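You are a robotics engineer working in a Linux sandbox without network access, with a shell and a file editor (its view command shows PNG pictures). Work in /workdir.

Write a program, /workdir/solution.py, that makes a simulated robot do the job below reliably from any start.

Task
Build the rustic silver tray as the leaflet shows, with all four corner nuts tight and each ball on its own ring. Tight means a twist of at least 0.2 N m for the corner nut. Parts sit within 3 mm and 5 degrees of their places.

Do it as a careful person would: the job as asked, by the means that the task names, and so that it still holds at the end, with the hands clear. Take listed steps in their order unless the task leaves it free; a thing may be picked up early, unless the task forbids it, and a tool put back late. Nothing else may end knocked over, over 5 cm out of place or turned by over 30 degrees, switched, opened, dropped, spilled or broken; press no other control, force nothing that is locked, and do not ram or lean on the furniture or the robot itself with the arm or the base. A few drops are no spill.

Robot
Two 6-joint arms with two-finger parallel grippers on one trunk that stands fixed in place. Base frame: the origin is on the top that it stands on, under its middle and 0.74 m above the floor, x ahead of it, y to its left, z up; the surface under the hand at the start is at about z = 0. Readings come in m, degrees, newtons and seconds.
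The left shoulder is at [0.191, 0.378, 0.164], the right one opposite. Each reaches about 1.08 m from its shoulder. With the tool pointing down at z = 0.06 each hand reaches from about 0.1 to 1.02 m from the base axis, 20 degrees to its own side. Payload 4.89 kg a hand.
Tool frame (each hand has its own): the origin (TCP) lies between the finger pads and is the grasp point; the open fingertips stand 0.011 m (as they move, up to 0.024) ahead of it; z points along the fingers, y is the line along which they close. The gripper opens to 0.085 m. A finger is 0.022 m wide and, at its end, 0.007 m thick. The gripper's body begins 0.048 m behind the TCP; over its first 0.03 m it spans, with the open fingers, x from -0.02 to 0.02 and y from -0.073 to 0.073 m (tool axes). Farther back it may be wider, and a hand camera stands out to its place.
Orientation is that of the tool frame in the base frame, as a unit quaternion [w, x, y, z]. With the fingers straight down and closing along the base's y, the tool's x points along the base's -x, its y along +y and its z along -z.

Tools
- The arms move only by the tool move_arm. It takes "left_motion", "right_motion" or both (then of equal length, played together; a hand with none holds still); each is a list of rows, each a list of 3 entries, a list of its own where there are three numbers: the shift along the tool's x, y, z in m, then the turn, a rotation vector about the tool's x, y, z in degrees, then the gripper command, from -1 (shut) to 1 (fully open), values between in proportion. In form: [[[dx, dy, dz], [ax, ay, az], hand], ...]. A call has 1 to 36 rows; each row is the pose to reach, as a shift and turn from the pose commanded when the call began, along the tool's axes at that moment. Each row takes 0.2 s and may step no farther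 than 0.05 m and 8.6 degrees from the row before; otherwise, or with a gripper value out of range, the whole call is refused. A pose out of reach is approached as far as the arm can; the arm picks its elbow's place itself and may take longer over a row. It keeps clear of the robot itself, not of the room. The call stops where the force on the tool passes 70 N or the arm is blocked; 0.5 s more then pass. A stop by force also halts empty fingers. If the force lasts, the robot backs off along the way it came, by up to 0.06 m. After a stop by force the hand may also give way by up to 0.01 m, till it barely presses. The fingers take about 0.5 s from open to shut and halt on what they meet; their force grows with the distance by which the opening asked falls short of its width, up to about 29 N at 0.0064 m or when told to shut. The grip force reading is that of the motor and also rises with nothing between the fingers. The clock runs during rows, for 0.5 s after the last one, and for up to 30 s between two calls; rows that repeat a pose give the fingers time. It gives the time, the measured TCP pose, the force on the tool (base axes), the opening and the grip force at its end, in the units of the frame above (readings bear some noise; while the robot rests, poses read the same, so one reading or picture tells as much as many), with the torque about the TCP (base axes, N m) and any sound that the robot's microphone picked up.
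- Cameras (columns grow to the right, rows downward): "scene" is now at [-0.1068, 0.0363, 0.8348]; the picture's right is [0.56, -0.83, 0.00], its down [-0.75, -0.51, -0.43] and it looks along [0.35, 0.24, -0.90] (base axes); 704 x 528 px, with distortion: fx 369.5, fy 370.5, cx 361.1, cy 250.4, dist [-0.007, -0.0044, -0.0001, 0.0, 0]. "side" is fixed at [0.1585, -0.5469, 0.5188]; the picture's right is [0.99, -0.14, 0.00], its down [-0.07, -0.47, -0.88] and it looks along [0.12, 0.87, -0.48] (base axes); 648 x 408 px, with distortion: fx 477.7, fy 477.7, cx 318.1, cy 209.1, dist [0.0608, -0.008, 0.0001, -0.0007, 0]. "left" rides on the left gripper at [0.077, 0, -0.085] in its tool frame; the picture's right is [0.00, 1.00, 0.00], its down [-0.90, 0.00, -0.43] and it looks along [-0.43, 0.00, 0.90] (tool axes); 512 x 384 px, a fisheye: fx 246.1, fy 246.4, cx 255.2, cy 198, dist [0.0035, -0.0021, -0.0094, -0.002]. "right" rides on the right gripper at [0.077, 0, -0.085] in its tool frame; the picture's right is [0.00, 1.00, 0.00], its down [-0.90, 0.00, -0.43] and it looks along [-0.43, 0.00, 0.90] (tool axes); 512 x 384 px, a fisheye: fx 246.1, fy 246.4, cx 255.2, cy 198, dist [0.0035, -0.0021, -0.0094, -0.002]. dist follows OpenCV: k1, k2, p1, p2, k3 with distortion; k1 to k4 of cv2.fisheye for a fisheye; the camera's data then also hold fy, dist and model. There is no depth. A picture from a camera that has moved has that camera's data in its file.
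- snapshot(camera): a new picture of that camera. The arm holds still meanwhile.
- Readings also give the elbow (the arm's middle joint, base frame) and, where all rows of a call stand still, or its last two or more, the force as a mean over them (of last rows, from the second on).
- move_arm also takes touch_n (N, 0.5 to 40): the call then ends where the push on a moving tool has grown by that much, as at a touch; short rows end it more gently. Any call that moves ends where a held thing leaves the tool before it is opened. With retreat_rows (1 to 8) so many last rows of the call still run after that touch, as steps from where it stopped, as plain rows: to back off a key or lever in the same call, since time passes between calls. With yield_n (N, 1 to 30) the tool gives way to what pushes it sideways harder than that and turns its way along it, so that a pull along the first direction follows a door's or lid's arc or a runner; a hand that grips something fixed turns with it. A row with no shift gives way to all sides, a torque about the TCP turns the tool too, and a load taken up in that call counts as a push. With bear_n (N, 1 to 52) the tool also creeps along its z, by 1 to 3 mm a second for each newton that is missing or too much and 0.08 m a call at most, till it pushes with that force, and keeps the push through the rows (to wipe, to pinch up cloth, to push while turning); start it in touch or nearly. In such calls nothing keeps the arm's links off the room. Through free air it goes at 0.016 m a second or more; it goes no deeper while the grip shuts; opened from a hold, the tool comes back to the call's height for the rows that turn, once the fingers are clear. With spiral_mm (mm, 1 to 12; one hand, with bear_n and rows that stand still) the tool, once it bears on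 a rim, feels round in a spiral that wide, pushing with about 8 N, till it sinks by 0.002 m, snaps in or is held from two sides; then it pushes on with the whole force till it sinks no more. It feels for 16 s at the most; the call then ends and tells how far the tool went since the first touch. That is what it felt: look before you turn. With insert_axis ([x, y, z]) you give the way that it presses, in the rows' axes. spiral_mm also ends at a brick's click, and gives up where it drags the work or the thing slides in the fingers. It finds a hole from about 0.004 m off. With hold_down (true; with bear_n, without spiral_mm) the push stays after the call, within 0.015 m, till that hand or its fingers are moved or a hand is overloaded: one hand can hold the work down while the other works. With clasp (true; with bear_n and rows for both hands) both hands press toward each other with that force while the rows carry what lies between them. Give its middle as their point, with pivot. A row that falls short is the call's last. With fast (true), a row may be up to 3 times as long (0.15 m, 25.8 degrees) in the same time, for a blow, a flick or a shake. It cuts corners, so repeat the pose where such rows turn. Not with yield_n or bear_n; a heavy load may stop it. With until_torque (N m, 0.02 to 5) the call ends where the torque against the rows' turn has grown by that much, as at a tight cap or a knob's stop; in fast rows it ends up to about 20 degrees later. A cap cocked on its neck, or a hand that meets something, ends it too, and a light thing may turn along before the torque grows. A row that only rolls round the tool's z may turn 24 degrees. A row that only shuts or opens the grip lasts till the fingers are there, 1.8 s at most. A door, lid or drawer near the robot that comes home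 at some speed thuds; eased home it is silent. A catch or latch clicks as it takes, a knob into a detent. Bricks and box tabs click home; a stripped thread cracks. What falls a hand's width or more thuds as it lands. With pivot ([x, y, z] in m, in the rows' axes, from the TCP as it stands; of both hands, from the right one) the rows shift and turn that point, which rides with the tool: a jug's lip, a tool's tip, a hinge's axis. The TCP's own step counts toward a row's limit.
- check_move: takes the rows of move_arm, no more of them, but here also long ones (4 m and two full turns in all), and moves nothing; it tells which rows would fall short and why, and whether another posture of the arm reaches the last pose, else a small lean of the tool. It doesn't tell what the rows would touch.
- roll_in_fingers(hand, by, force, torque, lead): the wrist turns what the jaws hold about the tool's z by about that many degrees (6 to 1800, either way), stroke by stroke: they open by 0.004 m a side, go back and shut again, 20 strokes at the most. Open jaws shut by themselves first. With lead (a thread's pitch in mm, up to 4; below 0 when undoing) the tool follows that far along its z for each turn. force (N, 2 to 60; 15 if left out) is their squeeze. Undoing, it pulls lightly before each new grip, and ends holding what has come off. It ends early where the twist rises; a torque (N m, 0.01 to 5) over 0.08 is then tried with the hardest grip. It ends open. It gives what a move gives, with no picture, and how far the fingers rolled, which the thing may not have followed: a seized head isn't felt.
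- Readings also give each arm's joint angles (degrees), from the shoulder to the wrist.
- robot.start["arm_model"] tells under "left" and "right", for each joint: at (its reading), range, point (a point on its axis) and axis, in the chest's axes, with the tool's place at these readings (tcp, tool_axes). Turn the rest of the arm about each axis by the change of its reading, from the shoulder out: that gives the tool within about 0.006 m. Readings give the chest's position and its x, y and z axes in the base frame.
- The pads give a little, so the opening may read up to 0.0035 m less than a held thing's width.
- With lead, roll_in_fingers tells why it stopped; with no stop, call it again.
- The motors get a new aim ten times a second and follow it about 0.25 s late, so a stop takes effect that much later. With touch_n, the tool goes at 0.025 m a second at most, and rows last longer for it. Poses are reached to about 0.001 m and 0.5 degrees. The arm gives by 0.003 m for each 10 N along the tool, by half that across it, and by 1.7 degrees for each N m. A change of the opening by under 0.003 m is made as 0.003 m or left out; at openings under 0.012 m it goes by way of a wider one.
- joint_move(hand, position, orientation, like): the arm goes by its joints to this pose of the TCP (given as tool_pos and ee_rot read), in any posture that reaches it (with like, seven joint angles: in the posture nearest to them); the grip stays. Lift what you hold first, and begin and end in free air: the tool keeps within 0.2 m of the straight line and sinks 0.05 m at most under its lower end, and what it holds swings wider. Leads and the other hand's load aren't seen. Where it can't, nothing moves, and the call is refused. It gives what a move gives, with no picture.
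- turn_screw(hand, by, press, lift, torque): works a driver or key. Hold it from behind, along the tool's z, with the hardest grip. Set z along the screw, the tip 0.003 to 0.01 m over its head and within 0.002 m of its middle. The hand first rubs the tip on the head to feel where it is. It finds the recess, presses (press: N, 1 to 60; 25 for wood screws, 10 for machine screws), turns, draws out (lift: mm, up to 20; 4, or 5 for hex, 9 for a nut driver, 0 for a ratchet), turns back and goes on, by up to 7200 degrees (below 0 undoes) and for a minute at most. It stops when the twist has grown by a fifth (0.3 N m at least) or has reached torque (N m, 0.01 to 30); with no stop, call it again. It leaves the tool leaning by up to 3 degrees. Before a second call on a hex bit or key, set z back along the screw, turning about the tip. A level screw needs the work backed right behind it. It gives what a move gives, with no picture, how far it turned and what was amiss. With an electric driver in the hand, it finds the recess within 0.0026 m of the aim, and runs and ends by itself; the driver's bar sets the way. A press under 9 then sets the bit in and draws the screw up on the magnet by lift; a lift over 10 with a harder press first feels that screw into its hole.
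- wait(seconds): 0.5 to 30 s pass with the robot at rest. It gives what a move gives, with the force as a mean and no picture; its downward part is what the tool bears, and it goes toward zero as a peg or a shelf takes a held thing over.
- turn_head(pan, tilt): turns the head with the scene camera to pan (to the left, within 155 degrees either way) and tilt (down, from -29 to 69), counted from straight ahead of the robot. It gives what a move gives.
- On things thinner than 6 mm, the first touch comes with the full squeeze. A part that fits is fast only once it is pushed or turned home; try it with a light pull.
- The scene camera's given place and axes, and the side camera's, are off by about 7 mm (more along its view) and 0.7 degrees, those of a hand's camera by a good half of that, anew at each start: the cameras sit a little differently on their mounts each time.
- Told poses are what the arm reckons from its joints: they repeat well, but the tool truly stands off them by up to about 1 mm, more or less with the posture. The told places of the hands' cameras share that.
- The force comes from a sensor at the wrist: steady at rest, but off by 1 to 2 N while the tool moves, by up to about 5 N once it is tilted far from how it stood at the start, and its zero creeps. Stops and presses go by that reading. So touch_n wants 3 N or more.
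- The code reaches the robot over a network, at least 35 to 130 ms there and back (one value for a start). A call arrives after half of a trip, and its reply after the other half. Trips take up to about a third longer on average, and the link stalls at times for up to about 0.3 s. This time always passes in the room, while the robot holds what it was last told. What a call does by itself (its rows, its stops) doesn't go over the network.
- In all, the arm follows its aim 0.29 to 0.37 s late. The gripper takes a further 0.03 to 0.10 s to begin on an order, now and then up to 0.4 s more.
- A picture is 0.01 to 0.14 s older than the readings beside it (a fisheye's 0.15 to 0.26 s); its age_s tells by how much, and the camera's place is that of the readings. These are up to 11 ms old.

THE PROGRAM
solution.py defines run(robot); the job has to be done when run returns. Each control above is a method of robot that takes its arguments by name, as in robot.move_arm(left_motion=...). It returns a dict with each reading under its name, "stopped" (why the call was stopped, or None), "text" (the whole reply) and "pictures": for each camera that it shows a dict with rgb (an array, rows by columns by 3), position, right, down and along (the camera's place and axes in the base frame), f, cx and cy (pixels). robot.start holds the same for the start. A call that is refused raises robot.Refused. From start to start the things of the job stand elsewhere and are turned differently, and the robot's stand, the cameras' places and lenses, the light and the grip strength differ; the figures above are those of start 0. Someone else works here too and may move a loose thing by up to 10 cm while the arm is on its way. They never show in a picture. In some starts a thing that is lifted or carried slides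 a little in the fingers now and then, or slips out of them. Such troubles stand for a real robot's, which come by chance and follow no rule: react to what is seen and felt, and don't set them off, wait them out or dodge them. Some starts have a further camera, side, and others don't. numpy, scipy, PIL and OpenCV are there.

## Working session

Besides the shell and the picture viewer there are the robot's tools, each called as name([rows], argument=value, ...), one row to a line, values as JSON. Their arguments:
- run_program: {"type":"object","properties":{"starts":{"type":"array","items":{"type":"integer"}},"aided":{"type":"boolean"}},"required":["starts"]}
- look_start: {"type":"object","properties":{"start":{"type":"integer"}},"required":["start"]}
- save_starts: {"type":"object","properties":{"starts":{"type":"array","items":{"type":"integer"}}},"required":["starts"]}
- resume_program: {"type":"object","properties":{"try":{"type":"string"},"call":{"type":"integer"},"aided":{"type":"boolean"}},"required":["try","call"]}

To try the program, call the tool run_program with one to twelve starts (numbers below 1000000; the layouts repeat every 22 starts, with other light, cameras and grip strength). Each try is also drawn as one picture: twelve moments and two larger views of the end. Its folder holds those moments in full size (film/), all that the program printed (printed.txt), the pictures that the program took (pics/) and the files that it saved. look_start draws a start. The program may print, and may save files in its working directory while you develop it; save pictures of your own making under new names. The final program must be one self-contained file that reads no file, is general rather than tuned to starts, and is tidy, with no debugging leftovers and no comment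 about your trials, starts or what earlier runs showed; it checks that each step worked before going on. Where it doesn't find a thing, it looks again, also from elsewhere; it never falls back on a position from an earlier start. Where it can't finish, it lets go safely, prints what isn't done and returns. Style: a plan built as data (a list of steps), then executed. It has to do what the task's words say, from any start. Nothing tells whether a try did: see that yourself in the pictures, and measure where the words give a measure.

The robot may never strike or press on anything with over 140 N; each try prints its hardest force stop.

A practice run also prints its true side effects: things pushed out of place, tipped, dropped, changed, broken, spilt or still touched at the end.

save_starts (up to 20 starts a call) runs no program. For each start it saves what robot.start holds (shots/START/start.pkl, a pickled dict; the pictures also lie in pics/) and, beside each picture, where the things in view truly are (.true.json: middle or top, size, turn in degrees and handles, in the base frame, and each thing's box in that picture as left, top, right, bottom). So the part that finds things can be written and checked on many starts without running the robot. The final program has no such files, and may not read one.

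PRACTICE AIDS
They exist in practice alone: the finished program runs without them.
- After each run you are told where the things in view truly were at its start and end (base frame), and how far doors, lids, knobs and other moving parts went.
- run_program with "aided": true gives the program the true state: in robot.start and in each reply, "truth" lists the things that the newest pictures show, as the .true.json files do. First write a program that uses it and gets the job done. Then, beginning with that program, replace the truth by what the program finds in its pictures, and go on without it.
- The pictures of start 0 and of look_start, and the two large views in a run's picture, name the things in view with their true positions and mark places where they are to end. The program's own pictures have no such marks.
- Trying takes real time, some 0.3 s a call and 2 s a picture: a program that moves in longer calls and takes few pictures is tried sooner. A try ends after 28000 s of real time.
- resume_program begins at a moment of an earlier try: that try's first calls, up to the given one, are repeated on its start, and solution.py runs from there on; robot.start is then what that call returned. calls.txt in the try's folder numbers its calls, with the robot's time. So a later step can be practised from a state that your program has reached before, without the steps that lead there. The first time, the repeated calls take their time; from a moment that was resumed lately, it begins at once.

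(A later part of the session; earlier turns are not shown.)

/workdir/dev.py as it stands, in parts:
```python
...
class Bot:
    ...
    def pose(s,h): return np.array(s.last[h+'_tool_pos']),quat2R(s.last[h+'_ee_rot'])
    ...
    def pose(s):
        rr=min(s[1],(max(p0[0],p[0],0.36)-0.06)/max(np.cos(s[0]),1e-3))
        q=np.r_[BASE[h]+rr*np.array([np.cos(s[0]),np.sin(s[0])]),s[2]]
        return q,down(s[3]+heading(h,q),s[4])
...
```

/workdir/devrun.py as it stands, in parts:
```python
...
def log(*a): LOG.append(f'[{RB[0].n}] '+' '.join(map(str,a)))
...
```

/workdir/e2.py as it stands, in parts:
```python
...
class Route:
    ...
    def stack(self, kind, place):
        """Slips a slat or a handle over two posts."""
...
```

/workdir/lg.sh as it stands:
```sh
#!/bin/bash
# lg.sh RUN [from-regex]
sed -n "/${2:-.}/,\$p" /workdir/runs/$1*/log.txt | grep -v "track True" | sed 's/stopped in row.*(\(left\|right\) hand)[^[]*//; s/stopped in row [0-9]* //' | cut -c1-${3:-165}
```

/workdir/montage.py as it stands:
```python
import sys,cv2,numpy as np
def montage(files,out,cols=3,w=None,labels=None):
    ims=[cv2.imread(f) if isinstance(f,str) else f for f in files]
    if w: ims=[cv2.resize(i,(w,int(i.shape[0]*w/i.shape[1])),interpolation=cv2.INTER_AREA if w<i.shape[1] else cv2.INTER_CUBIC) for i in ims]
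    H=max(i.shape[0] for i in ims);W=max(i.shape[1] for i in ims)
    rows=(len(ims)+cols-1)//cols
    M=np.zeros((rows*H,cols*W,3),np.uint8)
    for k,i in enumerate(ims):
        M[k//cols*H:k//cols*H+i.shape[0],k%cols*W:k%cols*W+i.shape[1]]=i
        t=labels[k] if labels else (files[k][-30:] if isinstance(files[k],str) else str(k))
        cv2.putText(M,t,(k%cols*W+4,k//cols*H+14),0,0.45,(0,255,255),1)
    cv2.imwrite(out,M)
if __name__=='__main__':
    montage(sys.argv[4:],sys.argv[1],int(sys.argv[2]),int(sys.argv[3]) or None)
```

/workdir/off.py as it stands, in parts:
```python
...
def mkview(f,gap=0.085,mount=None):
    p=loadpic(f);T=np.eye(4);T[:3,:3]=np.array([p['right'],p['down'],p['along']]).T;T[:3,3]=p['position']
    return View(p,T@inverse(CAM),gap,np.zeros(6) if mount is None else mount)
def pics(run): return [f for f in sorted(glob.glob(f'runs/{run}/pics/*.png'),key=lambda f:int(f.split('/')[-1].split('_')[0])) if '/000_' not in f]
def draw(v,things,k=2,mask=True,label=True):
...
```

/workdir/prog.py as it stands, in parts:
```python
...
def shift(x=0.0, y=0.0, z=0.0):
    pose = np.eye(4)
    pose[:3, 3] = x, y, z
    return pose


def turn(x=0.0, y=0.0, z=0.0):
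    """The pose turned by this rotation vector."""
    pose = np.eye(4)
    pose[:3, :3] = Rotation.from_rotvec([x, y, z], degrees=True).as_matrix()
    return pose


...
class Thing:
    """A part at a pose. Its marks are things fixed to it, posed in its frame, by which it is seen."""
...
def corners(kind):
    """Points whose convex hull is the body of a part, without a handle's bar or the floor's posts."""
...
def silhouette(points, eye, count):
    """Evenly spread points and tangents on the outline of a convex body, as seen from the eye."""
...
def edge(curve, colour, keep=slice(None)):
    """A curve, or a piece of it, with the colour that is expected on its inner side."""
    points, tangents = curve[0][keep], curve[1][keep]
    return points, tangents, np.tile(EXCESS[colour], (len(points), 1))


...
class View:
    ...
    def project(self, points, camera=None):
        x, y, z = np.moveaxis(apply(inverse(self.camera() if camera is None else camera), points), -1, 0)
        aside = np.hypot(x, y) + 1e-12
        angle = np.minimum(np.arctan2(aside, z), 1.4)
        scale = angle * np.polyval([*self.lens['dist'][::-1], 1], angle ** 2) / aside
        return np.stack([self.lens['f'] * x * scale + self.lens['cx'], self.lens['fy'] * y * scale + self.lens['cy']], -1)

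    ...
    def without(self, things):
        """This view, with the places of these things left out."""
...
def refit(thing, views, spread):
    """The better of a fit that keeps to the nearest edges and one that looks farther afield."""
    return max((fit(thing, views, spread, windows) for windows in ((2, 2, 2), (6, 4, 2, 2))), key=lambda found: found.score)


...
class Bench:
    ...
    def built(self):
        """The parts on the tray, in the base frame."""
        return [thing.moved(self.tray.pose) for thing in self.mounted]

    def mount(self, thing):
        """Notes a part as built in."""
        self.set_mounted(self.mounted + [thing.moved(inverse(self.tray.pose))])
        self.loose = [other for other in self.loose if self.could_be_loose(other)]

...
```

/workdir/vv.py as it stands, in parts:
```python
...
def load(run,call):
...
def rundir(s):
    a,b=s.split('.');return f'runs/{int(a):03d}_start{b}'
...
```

```bash
cd /workdir; ./lg.sh 032_start40 "step 10" 210 | grep -v "twist\|misfit\|held \[" | head -110
```

```text
[274] == step 10 cap nut 1 clock 601.6 real 517
[274] choose cap nut left cost 3.48 (437.6,67.7,7.6 y-0.00 t0.0) tool (437.6,67.7,35.1 y-0.00 t0.0) -> (469.3,228.1,87.5 y0.53 t0.0)
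[278]   examine True (438.7,69.1,7.7 y-0.00 t0.0) 0.65
[282]   STOP 
[282] ## cap nut 1: the left arm did not get to [0.44 0.07 0.09]: 
[287]   note ring(445.1,-28.4,7.0 y-0.00 t0.0)0.81
[287]   note small silver ball(354.2,-93.7,6.9 y-0.00 t0.0)0.78 cap nut(280.8,27.9,5.3 y-0.00 t0.0)0.61 cap nut(433.7,56.2,8.2 y-0.00 t0.0)0.61 cap nut(354.7,28.2,4.3 y-0.00 t0.0)0.56
[287]   looked round cap nut [438.  69.] missing False TILTED 
[288] choose cap nut left cost 3.54 (280.8,27.9,5.3 y-0.00 t0.0) tool (280.8,27.9,32.8 y-45.00 t0.0) -> (469.3,228.1,87.5 y0.53 t0.0)
[292]   examine True (281.8,28.2,8.0 y-0.00 t0.0) 0.60
[297]   carry 0.13
[306]   touch (466.7,227.9,95.8 y0.34 t0.3) dz 10.4
[352]   torque stop 0.14 [0.0, -0.05, -0.15] [0.16, 0.0, 0.02]
[355]   screwed held z 58.8 grip 41.0 F[-1.6  0.5  0.2] M[-0.02  0.17  0.32] gap 0.0269
[357] ## done: cap nut 1
[357] == step 11 cap nut 2 clock 792.4 real 683
[357] choose cap nut left cost 3.37 (433.7,56.2,8.2 y-0.00 t0.0) tool (433.7,56.2,35.7 y-0.00 t0.0) -> (466.9,478.6,87.5 y0.53 t0.0)
[361]   examine True (433.8,56.2,8.1 y-0.00 t0.0) 0.62
[366]   carry 0.13
[367]   SOUND ['heard: thud']
[368]   SABOTAGE cap nut (466.1,179.8,108.6 y-179.43 t0.2)
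[368] ## cap nut 2: slipped (sabotage)
[373]   note 
[373]   note cap nut(454.3,95.8,6.3 y-0.00 t0.0)0.62
[373]   looked round cap nut [466. 180.] missing False TILTED 
[382]   regain False
[382] choose cap nut left cost 3.46 (354.7,28.2,4.3 y-0.00 t0.0) tool (354.7,28.2,31.7 y-45.00 t0.0) -> (466.0,479.3,87.5 y0.87 t0.0)
[386]   examine True (354.6,28.2,7.9 y-0.00 t0.0) 0.61
[391]   carry 0.13
[396]   touch (464.8,479.3,94.5 y1.26 t0.4) dz 9.9
[440]   torque stop 0.14 [-0.15, 0.09, -0.06] [0.17, -0.06, 0.02]
[445]   screwed held z 59.9 grip 41.3 F[-0.6  1.2  0.6] M[-0.1   0.06  0.3 ] gap 0.0269
[447] ## done: cap nut 2
[447] == step 12 cap nut 3 clock 991.1 real 808
[447] choose cap nut left cost 3.62 (200.5,26.4,7.4 y-0.00 t0.0) tool (200.5,26.4,34.9 y-45.00 t0.0) -> (316.0,477.9,87.5 y1.03 t0.0)
[451]   examine True (200.5,24.2,8.5 y-0.00 t0.0) 0.67
[456]   carry 0.16
[458]   SABOTAGE cap nut (377.8,331.0,131.8 y162.75 t0.2)
[458] ## cap nut 3: slipped (sabotage)
[463]   note white ball(398.1,444.4,7.3 y-0.00 t0.0)0.58
[463]   note cap nut(373.5,421.8,3.6 y-0.00 t0.0)0.47
[463]   looked round cap nut [378. 331.] missing False TILTED 
[471]   regain False
[471] choose cap nut left cost 6.70 (373.5,421.8,3.6 y-0.00 t0.0) tool (373.5,421.8,31.0 y45.00 t0.0) -> (317.3,477.5,87.5 y1.09 t0.0)
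[475]   examine True (373.9,418.4,3.6 y-0.00 t0.0) 0.40
[477]   touch (374.0,418.9,34.5 y45.03 t0.3) dz 3.4
[481]   carry 0.13
[486]   touch (319.6,477.5,94.8 y1.38 t0.2) dz 4.9
[491] ## cap nut 3: the cap nut came off the post
[500]   regain False
[500] choose cap nut left cost 4.86 (454.3,95.8,6.3 y-0.00 t0.0) tool (454.3,95.8,33.7 y-0.00 t0.0) -> (317.5,477.4,87.5 y1.03 t0.0)
[504]   examine True (454.2,96.1,9.1 y-0.00 t0.0) 0.70
[509]   carry 0.16
[514]   touch (317.9,477.2,96.6 y0.80 t0.2) dz 12.1
[558]   torque stop 0.14 [-0.02, -0.01, -0.08] [0.13, -0.11, 0.01]
[564]   screwed held z 59.9 grip 40.5 F[2.7 2.3 0. ] M[-0.29 -0.09  0.3 ] gap 0.0265
[566] ## done: cap nut 3
[566] == step 13 cap nut 4 clock 1240.5 real 969
[570]   note 
[570]   note cap nut on its side(318.0,252.4,18.8 y87.35 t0.0)0.49 cap nut on its side(476.6,252.6,15.8 y-83.57 t0.0)0.43 cap nut on its side(461.7,449.1,43.7 y85.35 t0.0)0.41
[570]   looked round cap nut [394. 355.] missing False TILTED 
[570]   searched cap nut missing False
[570] choose cap nut right cost 8.53 (318.0,252.4,18.8 y87.35 t0.0) tool (318.6,264.9,50.3 y87.35 t34.0) RELAY cap nut on its side (430.8,69.1,45.8 y0.00 t21.0)
[577]   examine True (318.3,252.4,17.6 y89.48 t0.0) 0.50
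[583]   carry 0.16
[584]   STOP 
[584] ## cap nut 4: the right arm did not get to [0.43 0.07 0.08]: 
[585]   SOUND ['heard: thud']
[585]   STOP 
[585] ## cap nut 4: the left arm did not get to [-0.35  0.66  0.3 ]: 
[586]   SOUND ['heard: crash, thud']
[591]   note 
[591]   note 
[591]   looked round cap nut [418.  82.] missing False TILTED plank floor(542,83,159 y-156.0 t50); long slat(494,137,180 y-156.0 t50); long slat(584,22,147 y24.0 t50); long slat(595,35,131 y-156.0 t50); long sl
[591] choose cap nut left cost 8.94 (461.7,449.1,43.7 y85.35 t0.0) tool (461.7,449.1,73.2 y-94.65 t0.0) RELAY cap nut on its side (427.0,62.3,34.4 y-150.00 t55.0)
[602]   note 
[602]   note 
[602]   looked round cap nut [462. 449.] missing False TILTED 
[602]   examine False (461.7,449.1,43.7 y85.35 t0.0) 0.41
[602]   made room ['cap nut on its side(476.6,252.6,15.8 y-83.57 t0.0)']
[602] ## cap nut 4: no arm can take the cap nut as it lies
[608]   note 
[608]   note 
[612]   note 
[612]   note 
[612]   looked round cap nut [394. 355.] missing True TILTED long slat(494,137,180 y-156.0 t50); long slat(506,150,164 y24.0 t50)
[614]   note large silver ball(271.8,-98.1,7.4 y-0.00 t0.0)0.94 small silver ball(345.0,-98.8,6.7 y-0.00 t0.0)0.79 cap nut on its side(544.6,-40.9,7.7 y18.14 t0.0)0.74 cap nut on its side(515.6,103.2,8.2 y116.2
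[614]   searched cap nut missing False
[614] choose cap nut left cost 4.46 (453.0,110.6,7.3 y-0.00 t0.0) tool (453.0,110.6,34.8 y-0.00 t0.0) -> (321.4,228.5,87.5 y0.92 t0.0)
[622]   note 
[622]   note cap nut on its side(504.2,-51.0,3.3 y157.66 t0.0)0.51
[622]   looked round cap nut [453. 111.] missing False TILTED plank floor(545,75,158 y-166.0 t48); long slat(508,136,179 y-166.0 t48); long slat(575,6,146 y14.0 t48); long slat(589,17,130 y-166.0 t48); long sla
[622]   examine False (453.0,110.6,7.3 y-0.00 t0.0) 0.39
[622] choose cap nut left cost 7.72 (477.1,50.3,7.6 y-0.00 t0.0) tool (477.1,50.3,35.1 y-90.00 t0.0) -> (321.4,228.5,87.5 y0.92 t0.0)
[630]   note ring(436.1,-33.5,7.1 y-0.00 t0.0)0.69
[630]   note cap nut on its side(496.5,-26.0,-0.5 y-164.26 t0.0)0.44
[630]   looked round cap nut [477.  50.] missing False TILTED plank floor(550,87,155 y-167.0 t44); long slat(522,155,170 y-168.0 t44); long slat(571,14,150 y13.0 t44); long slat(585,22,133 y-167.0 t44); long sl
[630]   examine False (477.1,50.3,7.6 y-0.00 t0.0) 0.42
[630]   made room ['cap nut on its side(544.6,-40.9,7.7 y18.14 t0.0)', 'cap nut on its side(504.2,-51.0,3.3 y157.66 t0.0)', 'cap nut on its side(515.6,103.2,8.2 y116.29 t0.0)', 'cap nut on its side(496.5,-26.0,
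[630] ## cap nut 4: no arm can take the cap nut as it lies
[636]   note 
[636]   note 
[640]   note 
[640]   note 
[640]   looked round cap nut [394. 355.] missing True TILTED long slat(522,155,170 y-168.0 t44); long slat(536,162,152 y13.0 t44); short slat(465,69,65 y-70.0 t44)
[642]   note large silver ball(271.3,-98.1,7.7 y-0.00 t0.0)0.94 small silver ball(345.2,-99.5,6.6 y-0.00 t0.0)0.81 cap nut on its side(524.2,-22.7,7.9 y-127.99 t0.0)0.58 cap nut(499.8,27.3,7.4 y-0.00 t0.0)0.37
[642]   searched cap nut missing False
[644]   touch (502.4,27.5,72.9 y90.49 t0.8) dz 22.6
[649]   note ring(433.1,-33.0,7.0 y-0.00 t0.0)0.59
[649]   note 
```

```bash
cd /workdir; ./lg.sh 032_start38 "step 2" 250 | grep -v "twist\|misfit" | head -40; echo; ./lg.sh 032_start44 "step 5" 250 | grep -v "twist\|misfit" | head -50; echo;  ./lg.sh 032_start36 "step 10" 250 | grep -v "twist\|misfit" | head -30
```

```text
[78] == step 2 layer 1: long slat 1 clock 229.2 real 236
[78] choose long slat left cost 1.48 (318.5,621.3,9.3 y-0.08 t0.3) tool (288.6,621.4,35.2 y-0.08 t0.3) -> (296.8,314.8,37.7 y78.48 t0.0)
[82]   examine True (318.8,621.6,8.9 y-0.22 t0.7) 0.93
[87]   held [-29.96  -0.15  26.2   -0.    -0.     0.07] 0.98 gap 0.0221 TRUE-est [ 0.6 -0.1  1.5] tilt 0
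[87]   carry 0.13
[89]   SABOTAGE long slat (337.6,356.1,103.2 y-110.02 t0.1)
[89] ## layer 1: long slat 1: slipped (sabotage)
[94]   note cap nut(445.8,527.5,7.9 y-0.00 t0.0)0.39
[94]   note long slat(318.6,530.5,8.3 y-0.27 t2.6)0.92 long slat(403.4,410.0,17.5 y43.94 t6.3)0.75
[94]   looked round long slat [338. 356.] missing False TILTED 
[99]   track False 2 (376.3,329.2,0.0 y78.48 t0.0) 0.93
[101]   track False 1 (376.3,329.2,0.0 y78.48 t0.0) 0.93
[103]   track False 1 (376.3,329.2,0.0 y78.48 t0.0) 0.93
[105]   track False 1 (376.3,329.2,0.0 y78.48 t0.0) 0.93
[107]   track False 1 (376.3,329.2,0.0 y78.48 t0.0) 0.93
[107] ## layer 1: long slat 1: the tray is not in sight
[113]   track False 2 (376.3,329.2,0.0 y78.48 t0.0) 0.93
[115]   track False 1 (376.3,329.2,0.0 y78.48 t0.0) 0.93
[117]   track False 1 (376.3,329.2,0.0 y78.48 t0.0) 0.93
[119]   track False 1 (376.3,329.2,0.0 y78.48 t0.0) 0.93
[121]   track False 1 (376.3,329.2,0.0 y78.48 t0.0) 0.93
[121] ## layer 1: long slat 1: the tray is not in sight
[127]   track False 2 (376.3,329.2,0.0 y78.48 t0.0) 0.93
[129]   track False 1 (376.3,329.2,0.0 y78.48 t0.0) 0.93
[131]   track False 1 (376.3,329.2,0.0 y78.48 t0.0) 0.93
[133]   track False 1 (376.3,329.2,0.0 y78.48 t0.0) 0.93
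[135]   track False 1 (376.3,329.2,0.0 y78.48 t0.0) 0.93
[135] ## layer 1: long slat 1: the tray is not in sight
[141]   track False 2 (376.3,329.2,0.0 y78.48 t0.0) 0.93
[143]   track False 1 (376.3,329.2,0.0 y78.48 t0.0) 0.93
[145]   track False 1 (376.3,329.2,0.0 y78.48 t0.0) 0.93
[147]   track False 1 (376.3,329.2,0.0 y78.48 t0.0) 0.93
[149]   track False 1 (376.3,329.2,0.0 y78.48 t0.0) 0.93
[149] ## layer 1: long slat 1: the tray is not in sight

[143] == step 5 layer 2: short slat 2 clock 353.9 real 334
[143] choose short slat left cost 1.68 (302.5,714.4,8.1 y0.13 t0.1) tool (302.5,714.4,33.8 y0.13 t0.1) -> (383.3,466.5,49.7 y177.05 t0.0)
[147]   examine True (303.2,715.2,8.9 y0.06 t1.2) 0.95
[152]   held [ 0.02  1.35 26.27 -0.   -0.    0.13] 0.94 gap 0.022 TRUE-est [ 0.2 -1.6  0.9] tilt 0
[152]   carry 0.13
[154]   SABOTAGE short slat (382.5,466.6,100.4 y-3.45 t0.1)
[154] ## layer 2: short slat 2: slipped (sabotage)
[159]   note long slat(319.8,625.1,8.8 y-0.35 t0.1)0.93 long slat(317.6,668.3,8.6 y-0.21 t0.3)0.93
[159]   note short slat on its side(397.6,486.6,12.8 y-2.58 t3.4)0.56
[159]   looked round short slat [382. 467.] missing False TILTED short slat(395,491,11 y178.0 t90)
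[164]   sighted False z 26.8 t1.7 0.29
[170]   note long slat(317.6,668.2,8.7 y-0.27 t0.5)0.92 long slat(319.7,625.1,8.9 y-0.37 t0.2)0.92
[170]   note 
[174]   note long slat(320.4,625.2,8.9 y-0.46 t0.4)0.92
[174]   note 
[174]   looked round short slat [398. 487.] missing True TILTED short slat(395,491,11 y178.0 t90)
[174]   made room ['short slat on its side(397.6,486.6,12.8 y-2.58 t3.4)']
[174] ## layer 2: short slat 2: no arm can take the short slat as it lies
[180]   sighted False z 27.3 t1.3 0.28
[184]   note 
[184]   note 
[188]   note 
[188]   note short slat(365.8,487.0,2.8 y0.32 t50.3)0.58 short slat on its side(401.9,446.6,63.0 y-1.52 t29.8)0.55
[188]   looked round short slat [377. 341.] missing False TILTED short slat(395,491,11 y178.0 t90)
[188]   searched short slat missing False
[188] choose short slat left cost 4.38 (365.8,487.0,2.8 y0.32 t50.3) tool (366.6,500.0,33.2 y-0.63 t25.2) -> (383.8,466.0,49.7 y-2.91 t0.0)
[196]   note long slat(320.0,624.9,9.2 y-0.27 t0.0)0.92 long slat(317.8,668.2,8.9 y-0.15 t0.2)0.91
[196]   note 
[196]   looked round short slat [366. 487.] missing False TILTED short slat(395,491,11 y178.0 t90)
[196]   examine False (365.8,487.0,2.8 y0.32 t50.3) 0.58
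[196] choose short slat left cost 5.42 (401.9,446.6,63.0 y-1.52 t29.8) tool (402.1,435.2,94.8 y-1.30 t14.9) RELAY short slat on its side (355.2,795.3,37.0 y173.44 t45.0)
[204]   note long slat(319.8,625.4,9.0 y-0.37 t0.1)0.92 cap nut(446.4,665.3,8.0 y-0.00 t0.0)0.37
[204]   note short slat on its side(391.7,487.5,11.2 y-2.72 t2.7)0.66
[204]   looked round short slat [402. 447.] missing False TILTED short slat(395,491,11 y178.0 t90)
[204]   examine False (401.9,446.6,63.0 y-1.52 t29.8) 0.55
[210]   note long slat(319.8,625.1,9.2 y-0.36 t0.1)0.92 long slat(317.7,668.3,8.9 y-0.25 t0.4)0.91
[210]   note 
[214]   note long slat(320.4,624.6,9.0 y-0.48 t0.5)0.92
[214]   note 
[214]   looked round short slat [392. 487.] missing True TILTED short slat(395,491,11 y178.0 t90)
[214]   made room ['short slat on its side(391.7,487.5,11.2 y-2.72 t2.7)']
[214] ## layer 2: short slat 2: no arm can take the short slat as it lies
[220]   sighted False z 26.2 t1.3 0.29
[224]   note 
[224]   note 
[228]   note 
[228]   note short slat(363.3,488.6,1.1 y-6.89 t49.5)0.61 short slat on its side(401.7,446.1,63.5 y-1.50 t29.6)0.56
[228]   looked round short slat [377. 341.] missing False TILTED short slat(395,491,11 y178.0 t90)
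[228]   searched short slat missing False
[228] choose short slat left cost 4.22 (363.3,488.6,1.1 y-6.89 t49.5) tool (363.3,501.4,33.3 y-5.17 t24.9) -> (383.8,465.8,49.7 y-2.95 t0.0)

[288] == step 10 cap nut 1 clock 640.0 real 546
[288] choose cap nut left cost 4.74 (356.7,377.2,8.0 y-0.00 t0.0) tool (356.7,377.2,35.5 y45.00 t0.0) -> (451.4,197.6,87.5 y-0.48 t0.0)
[296]   note 
[296]   note cap nut on its side(377.5,424.9,8.4 y1.84 t0.0)0.48 cap nut on its side(422.0,424.5,8.4 y5.22 t0.0)0.41 cap nut(301.1,231.8,44.5 y-0.00 t0.0)0.40
[296]   looked round cap nut [357. 377.] missing False TILTED 
[296]   examine False (356.7,377.2,8.0 y-0.00 t0.0) 0.39
[296] choose cap nut left cost 3.78 (301.1,231.8,44.5 y-0.00 t0.0) tool (301.1,231.8,72.0 y-90.00 t0.0) -> (451.4,197.6,87.5 y-0.48 t0.0)
[300]   examine False (301.8,225.4,41.8 y-0.00 t0.0) 0.36
[300] choose cap nut left cost 4.75 (301.8,225.4,41.8 y-0.00 t0.0) tool (301.8,225.4,69.3 y-90.00 t0.0) -> (451.4,197.6,87.5 y-0.48 t0.0)
[308]   note 
[308]   note cap nut on its side(299.1,224.0,38.1 y-179.28 t0.0)0.49
[308]   looked round cap nut [302. 225.] missing False TILTED 
[308]   examine False (301.8,225.4,41.8 y-0.00 t0.0) 0.36
[310]   touch (378.8,424.4,70.1 y1.49 t0.3) dz 16.8
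[315]   note 
[315]   note cap nut on its side(419.4,420.9,18.0 y2.43 t0.0)0.44 cap nut on its side(333.9,421.4,17.5 y178.71 t0.0)0.44 cap nut on its side(392.1,432.0,2.3 y91.57 t0.0)0.38
[315]   looked round cap nut [377. 425.] missing False TILTED 
[315]   made room ['cap nut on its side(299.1,224.0,38.1 y-179.28 t0.0)', 'cap nut on its side(377.5,424.9,8.4 y1.84 t0.0)', 'cap nut on its side(422.0,424.5,8.4 y5.22 t0.0)']
[315] ## cap nut 1: no arm can take the cap nut as it lies
[319]   touch (334.1,421.8,64.1 y178.74 t0.2) dz 1.8
[324]   note 
[324]   note cap nut on its side(459.9,421.2,17.0 y89.73 t0.0)0.52 cap nut on its side(447.2,422.6,37.4 y95.83 t0.0)0.50 cap nut on its side(376.3,422.1,16.1 y2.76 t0.0)0.43 cap nut on its side(344.6,422.5,15.5 y176.92 t0.0)0.42
[324]   looked round cap nut [334. 421.] missing False TILTED 
[324]   made room ['cap nut on its side(419.4,420.9,18.0 y2.43 t0.0)', 'cap nut on its side(333.9,421.4,17.5 y178.71 t0.0)', 'cap nut on its side(392.1,432.0,2.3 y91.57 t0.0)']
[324] ## cap nut 1: no arm can take the cap nut as it lies
[326] choose cap nut left cost 9.64 (447.2,422.6,37.4 y95.83 t0.0) tool (447.2,422.6,66.9 y-84.17 t0.0) RELAY cap nut on its side (248.3,-181.8,26.7 y-150.00 t55.0)
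[334]   note 
[334]   note cap nut on its side(454.3,423.2,37.1 y4.32 t0.0)0.45
[334]   looked round cap nut [447. 423.] missing False TILTED 
[334]   examine False (447.2,422.6,37.4 y95.83 t0.0) 0.50
```

```bash
cd /workdir; python3 vv.py 3 640 32.30:401r 32.30:507r 32.33:500r 32.37:500r 32.40:461r 32.40:568r 32.38:99r 32.44:159r 32.33:701r 2>&1 | tail -3; for s in 33 37 40; do grep snapshot runs/032_start$s/calls.txt | awk '{print $1}' | tail -75 | tr '\n' ' '; echo; done
```

```text
479 485 487 494 500 502 504 514 516 521 523 528 532 601 603 605 607 609 611 613 615 617 619 624 629 631 637 639 645 647 649 651 653 655 664 666 668 670 675 684 686 688 690 695 701 703 705 712 714 716 718 722 730 732 737 739 741 743 747 749 755 757 761 769 771 778 780 784 795 797 803 810 812 814 816 
304 306 308 310 312 314 321 323 325 331 333 335 337 339 345 347 350 405 407 412 414 416 472 474 479 488 490 495 500 502 505 514 516 520 529 531 535 542 544 546 548 552 561 563 569 578 580 585 587 592 677 679 681 683 685 687 691 693 698 700 702 704 711 716 718 723 725 727 729 731 733 735 737 739 741 
274 276 278 285 287 290 292 297 299 301 303 305 359 361 366 371 373 376 384 386 391 393 395 449 451 456 461 463 466 473 475 481 483 485 495 502 504 509 511 513 568 570 575 577 583 589 591 596 598 600 602 606 608 610 612 614 616 618 620 622 624 626 628 630 634 636 638 640 642 647 649 651 653 657 659 
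```

View /workdir/v/m1.png

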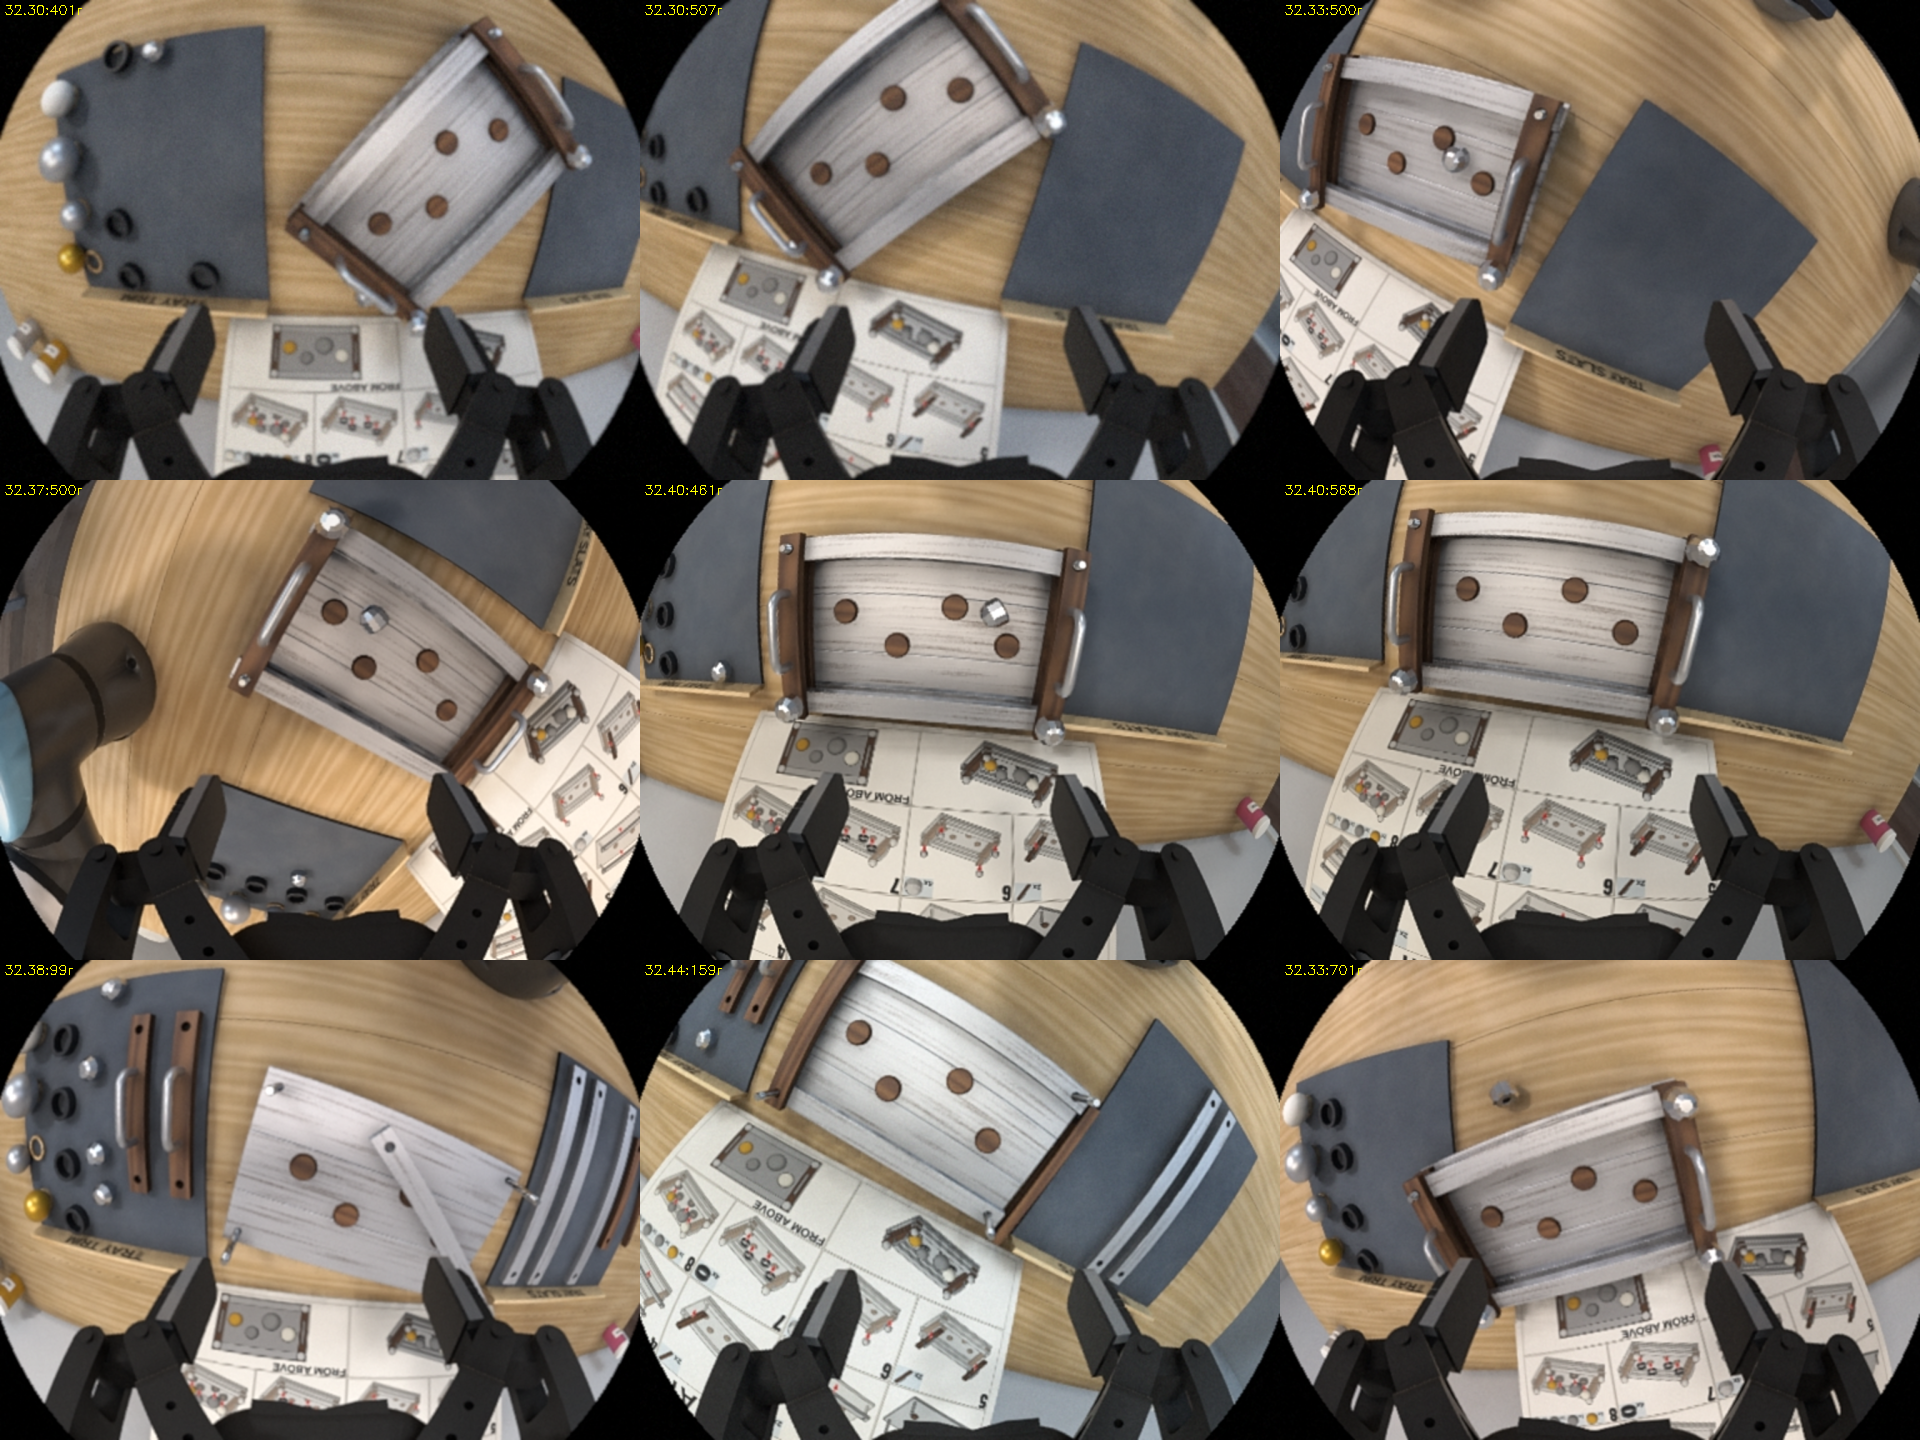

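```bash
cd /workdir; cat > ev7.py <<'E'
"""offline cases from runs: bench state + views"""
import pickle,re,glob,sys,time,functools
from off import *
import devrun
from devrun import ps
from vv import rundir
class FR: n=0;truth=None
devrun.RB[0]=FR
@functools.lru_cache(None)
def picmap(run):
    sn=[int(l.split()[0]) for l in open(run+'/calls.txt') if 'snapshot' in l];return dict(zip(sn[::-1],pics(run[5:])[::-1]))
def state(tag,call):
    run=rundir(tag);st=[int(b) for a,b in re.findall(r'\[(\d+)\] == step (\d+)',open(run+'/log.txt').read()) if int(a)<call][-1]
    b=pickle.load(open(f'{run}/state{st}.pkl','rb'));b.step=st
    return b
def case(tag,calls,gap=.085):
    b=state(tag,calls[0]);V=[]
    for c in calls:
        f=picmap(rundir(tag))[c];arm=b.arms[0 if 'left' in f else 1];V.append(mkview(f,gap,arm.mount.copy()))
    return b,V
def pairs(tag):
    """calls of look_twice pairs"""
    pm=picmap(rundir(tag));cs=sorted(pm);out=[];import json
    z={c:json.load(open(pm[c][:-4]+'.json'))['position'][2] for c in cs};i=0
    while i<len(cs)-1:
        a,b=cs[i:i+2]
        if b-a==2 and .28<z[a]<.32 and abs(z[a]-z[b])<.002: out.append((a,b));i+=2
        else: i+=1
    return out
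def top(v,mid,z,half=.04,px=160):
    g=np.linspace(half,-half,px);G=np.stack(np.broadcast_arrays(g[:,None]+mid[0],g+mid[1],z),-1)
    return cv2.remap(v.lens['rgb'][...,::-1].copy(),v.project(G).astype(np.float32),None,cv2.INTER_CUBIC)
if __name__=='__main__':
    for t in ['32.30','32.33','32.37','32.40','32.36','32.27']: print(t,[p for p in pairs(t) if p[0]>280])
    ims=[];lab=[]
    for t,cs,m,z in [('32.33',(500,502),(.360,-.178),.024),('32.37',(500,502),(.327,-.239),.024),('32.37',(544,546,548,677,679),(.327,-.239),.024),('32.40',(461,463,473,475),(.373,.42),.024),('32.33',(701,703),(.33,-.38),.012),('32.30',(399,401,496,498,507,509,515,517),(.51,-.29),.012),('32.40',(614,),(.544,-.041),.02),('32.40',(614,),(.5156,.103),.02),('32.40',(371,373),(.454,.096),.02)]:
        b,V=case(t,cs)
        for c,v in zip(cs,V): ims.append(top(v,m,z,px=240));lab.append(f'{t}:{c}')
    montage(ims,'v/m1.png',7,240,lab)
E
python3 ev7.py
```

```text
32.30 [(399, 401), (496, 498), (515, 517)]
32.33 [(300, 302), (323, 325), (500, 502), (601, 603), (605, 607), (609, 611), (629, 631), (637, 639), (649, 651), (664, 666), (684, 686), (701, 703), (716, 718), (730, 732), (741, 743), (755, 757), (778, 780), (795, 797), (814, 816)]
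32.37 [(287, 289), (304, 306), (308, 310), (333, 335), (500, 502), (514, 516), (529, 531), (546, 548), (677, 679), (685, 687), (716, 718), (723, 725), (727, 729), (739, 741)]
32.40 [(285, 287), (371, 373), (461, 463), (568, 570), (589, 591), (600, 602), (608, 610), (620, 622), (628, 630), (634, 636), (638, 640), (649, 651), (657, 659)]
32.36 [(286, 288), (294, 296), (306, 308), (313, 315), (322, 324), (332, 334), (341, 343), (349, 351), (353, 355), (697, 699), (702, 704), (799, 801), (803, 805), (807, 809)]
32.27 [(299, 301), (325, 327), (340, 342), (358, 360), (362, 364), (387, 389), (409, 411), (436, 438), (451, 453), (696, 698), (711, 713), (821, 823), (825, 827), (861, 863), (865, 867), (877, 879), (883, 885), (1005, 1007), (1009, 1011), (1013, 1015), (1017, 1019)]
```

View /workdir/v/m1.png

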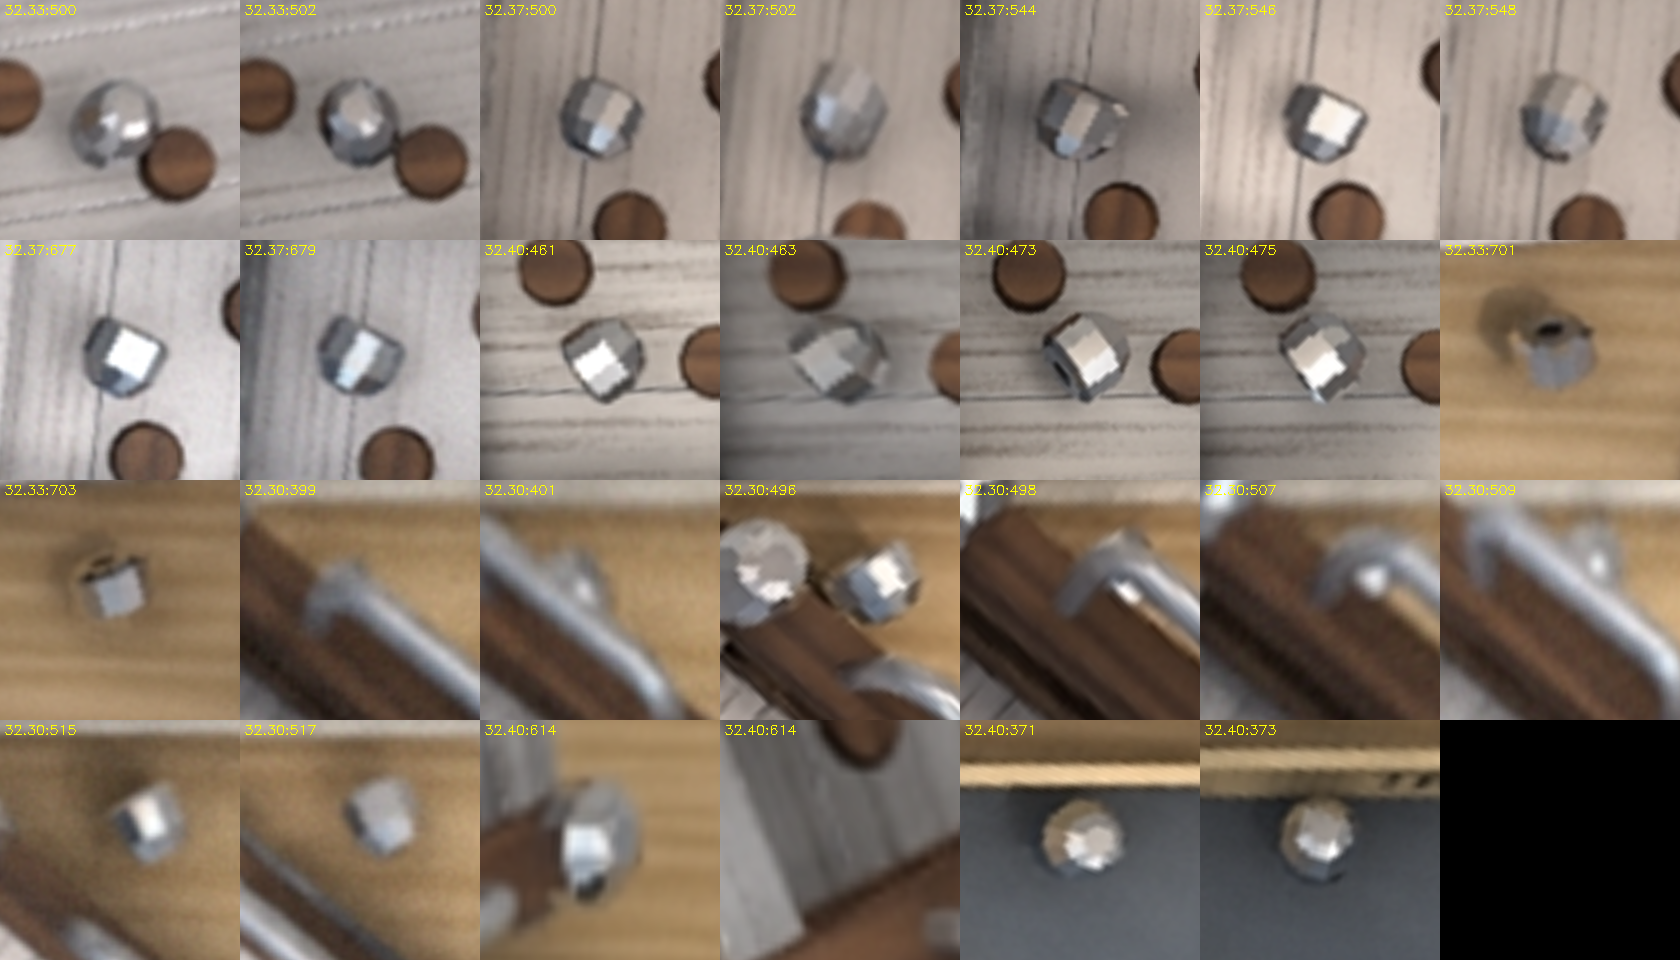

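```bash
cd /workdir; cat > ev8.py <<'E'
from ev7 import *
_o=P.outline
MODE={'inner':False}
def outline2(kind,eye):
    if NUT in (kind,kind.upright):
        rim=silhouette(corners(kind),eye,48)
        return [edge(rim,'any')]
    return _o(kind,eye)
P.outline=outline2
TN=TOPPLED[NUT]
def both(V,xy,z):
    sp=[.004,.004,.002,0,0,0]
    u=refit(Thing(NUT,shift(*xy,z)),V,sp)
    t=max((refit(Thing(TN,shift(*u.pose[:2,3],z)@turn(z=y)),V,sp[:5]+[15]) for y in range(0,360,30)),key=lambda t:t.score)
    return u,t
def show(tag,cs,xy,z,gap=.085):
    b,V=case(tag,cs,gap);V=[v.without(b.built()) for v in V];u,t=both(V,xy,z)
    print(tag,cs,'UP %.2f'%u.score,ps(u.pose),' TOP %.2f'%t.score,ps(t.pose),flush=True);return V,u,t
if __name__=='__main__':
    ims=[];lab=[]
    L=[('32.33',(500,502),(.360,-.178),.012),('32.33',(514,516),(.360,-.178),.012,.06),('32.37',(500,502),(.327,-.239),.012),('32.37',(514,516),(.327,-.239),.012),('32.37',(542,544),(.327,-.239),.012,.06),('32.37',(677,679),(.327,-.239),.012),('32.37',(681,683),(.327,-.239),.012,.06),('32.40',(461,463),(.373,.42),.012),('32.40',(473,475),(.373,.42),.012,.06),('32.33',(701,703),(.333,-.38),.0),('32.33',(747,749),(.333,-.38),.0,.06),('32.30',(515,517),(.516,-.30),.0),('32.40',(371,373),(.454,.096),.008),('32.40',(502,504),(.454,.096),.008,.06)]
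    for tag in ['32.30','32.37','32.40','32.27','30.17']:
        for c,x,y,z in re.findall(r'choose cap nut.*\n\[(\d+)\]   examine True \(([-\d.]+),([-\d.]+),([-\d.]+)',open(rundir(tag)+'/log.txt').read())[:3]:
            L.append((tag,(int(c)-2,int(c)),(float(x)/1e3,float(y)/1e3),round(float(z)/8)*.008,.06))
    for a in L:
        V,u,t=show(*a)
        for v in V:
            im=draw(v,[max(u,t,key=lambda t:t.score)],4,label=False);c=(v.project(u.pose[:3,3]+[0,0,.012])*4).astype(int);im=cv2.copyMakeBorder(im,100,100,100,100,0)
            ims.append(im[c[1]:c[1]+200,c[0]:c[0]+200]);lab.append(f'{a[0]}:{a[1][0]}')
    montage(ims,'v/m1.png',10,190,lab)
E
python3 ev8.py
```

```text
Traceback (most recent call last):
  File "/workdir/ev8.py", line 26, in <module>
    V,u,t=show(*a)
          ~~~~^^^^
  File "/workdir/ev8.py", line 17, in show
    b,V=case(tag,cs,gap);V=[v.without(b.built()) for v in V];u,t=both(V,xy,z)
                                                                 ~~~~^^^^^^^^
  File "/workdir/ev8.py", line 13, in both
    u=refit(Thing(NUT,shift(*xy,z)),V,sp)
  File "/workdir/prog.py", line 483, in refit
    return max((fit(thing, views, spread, windows) for windows in ((2, 2, 2), (6, 4, 2, 2))), key=lambda found: found.score)
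  File "/workdir/prog.py", line 483, in <genexpr>
    return max((fit(thing, views, spread, windows) for windows in ((2, 2, 2), (6, 4, 2, 2))), key=lambda found: found.score)
                ~~~^^^^^^^^^^^^^^^^^^^^^^^^^^^^^^^
  File "/workdir/devrun.py", line 41, in fit2
    who=[sys._getframe(i).f_code.co_name for i in range(1,7)]
         ~~~~~~~~~~~~~^^^
ValueError: call stack is not deep enough
```

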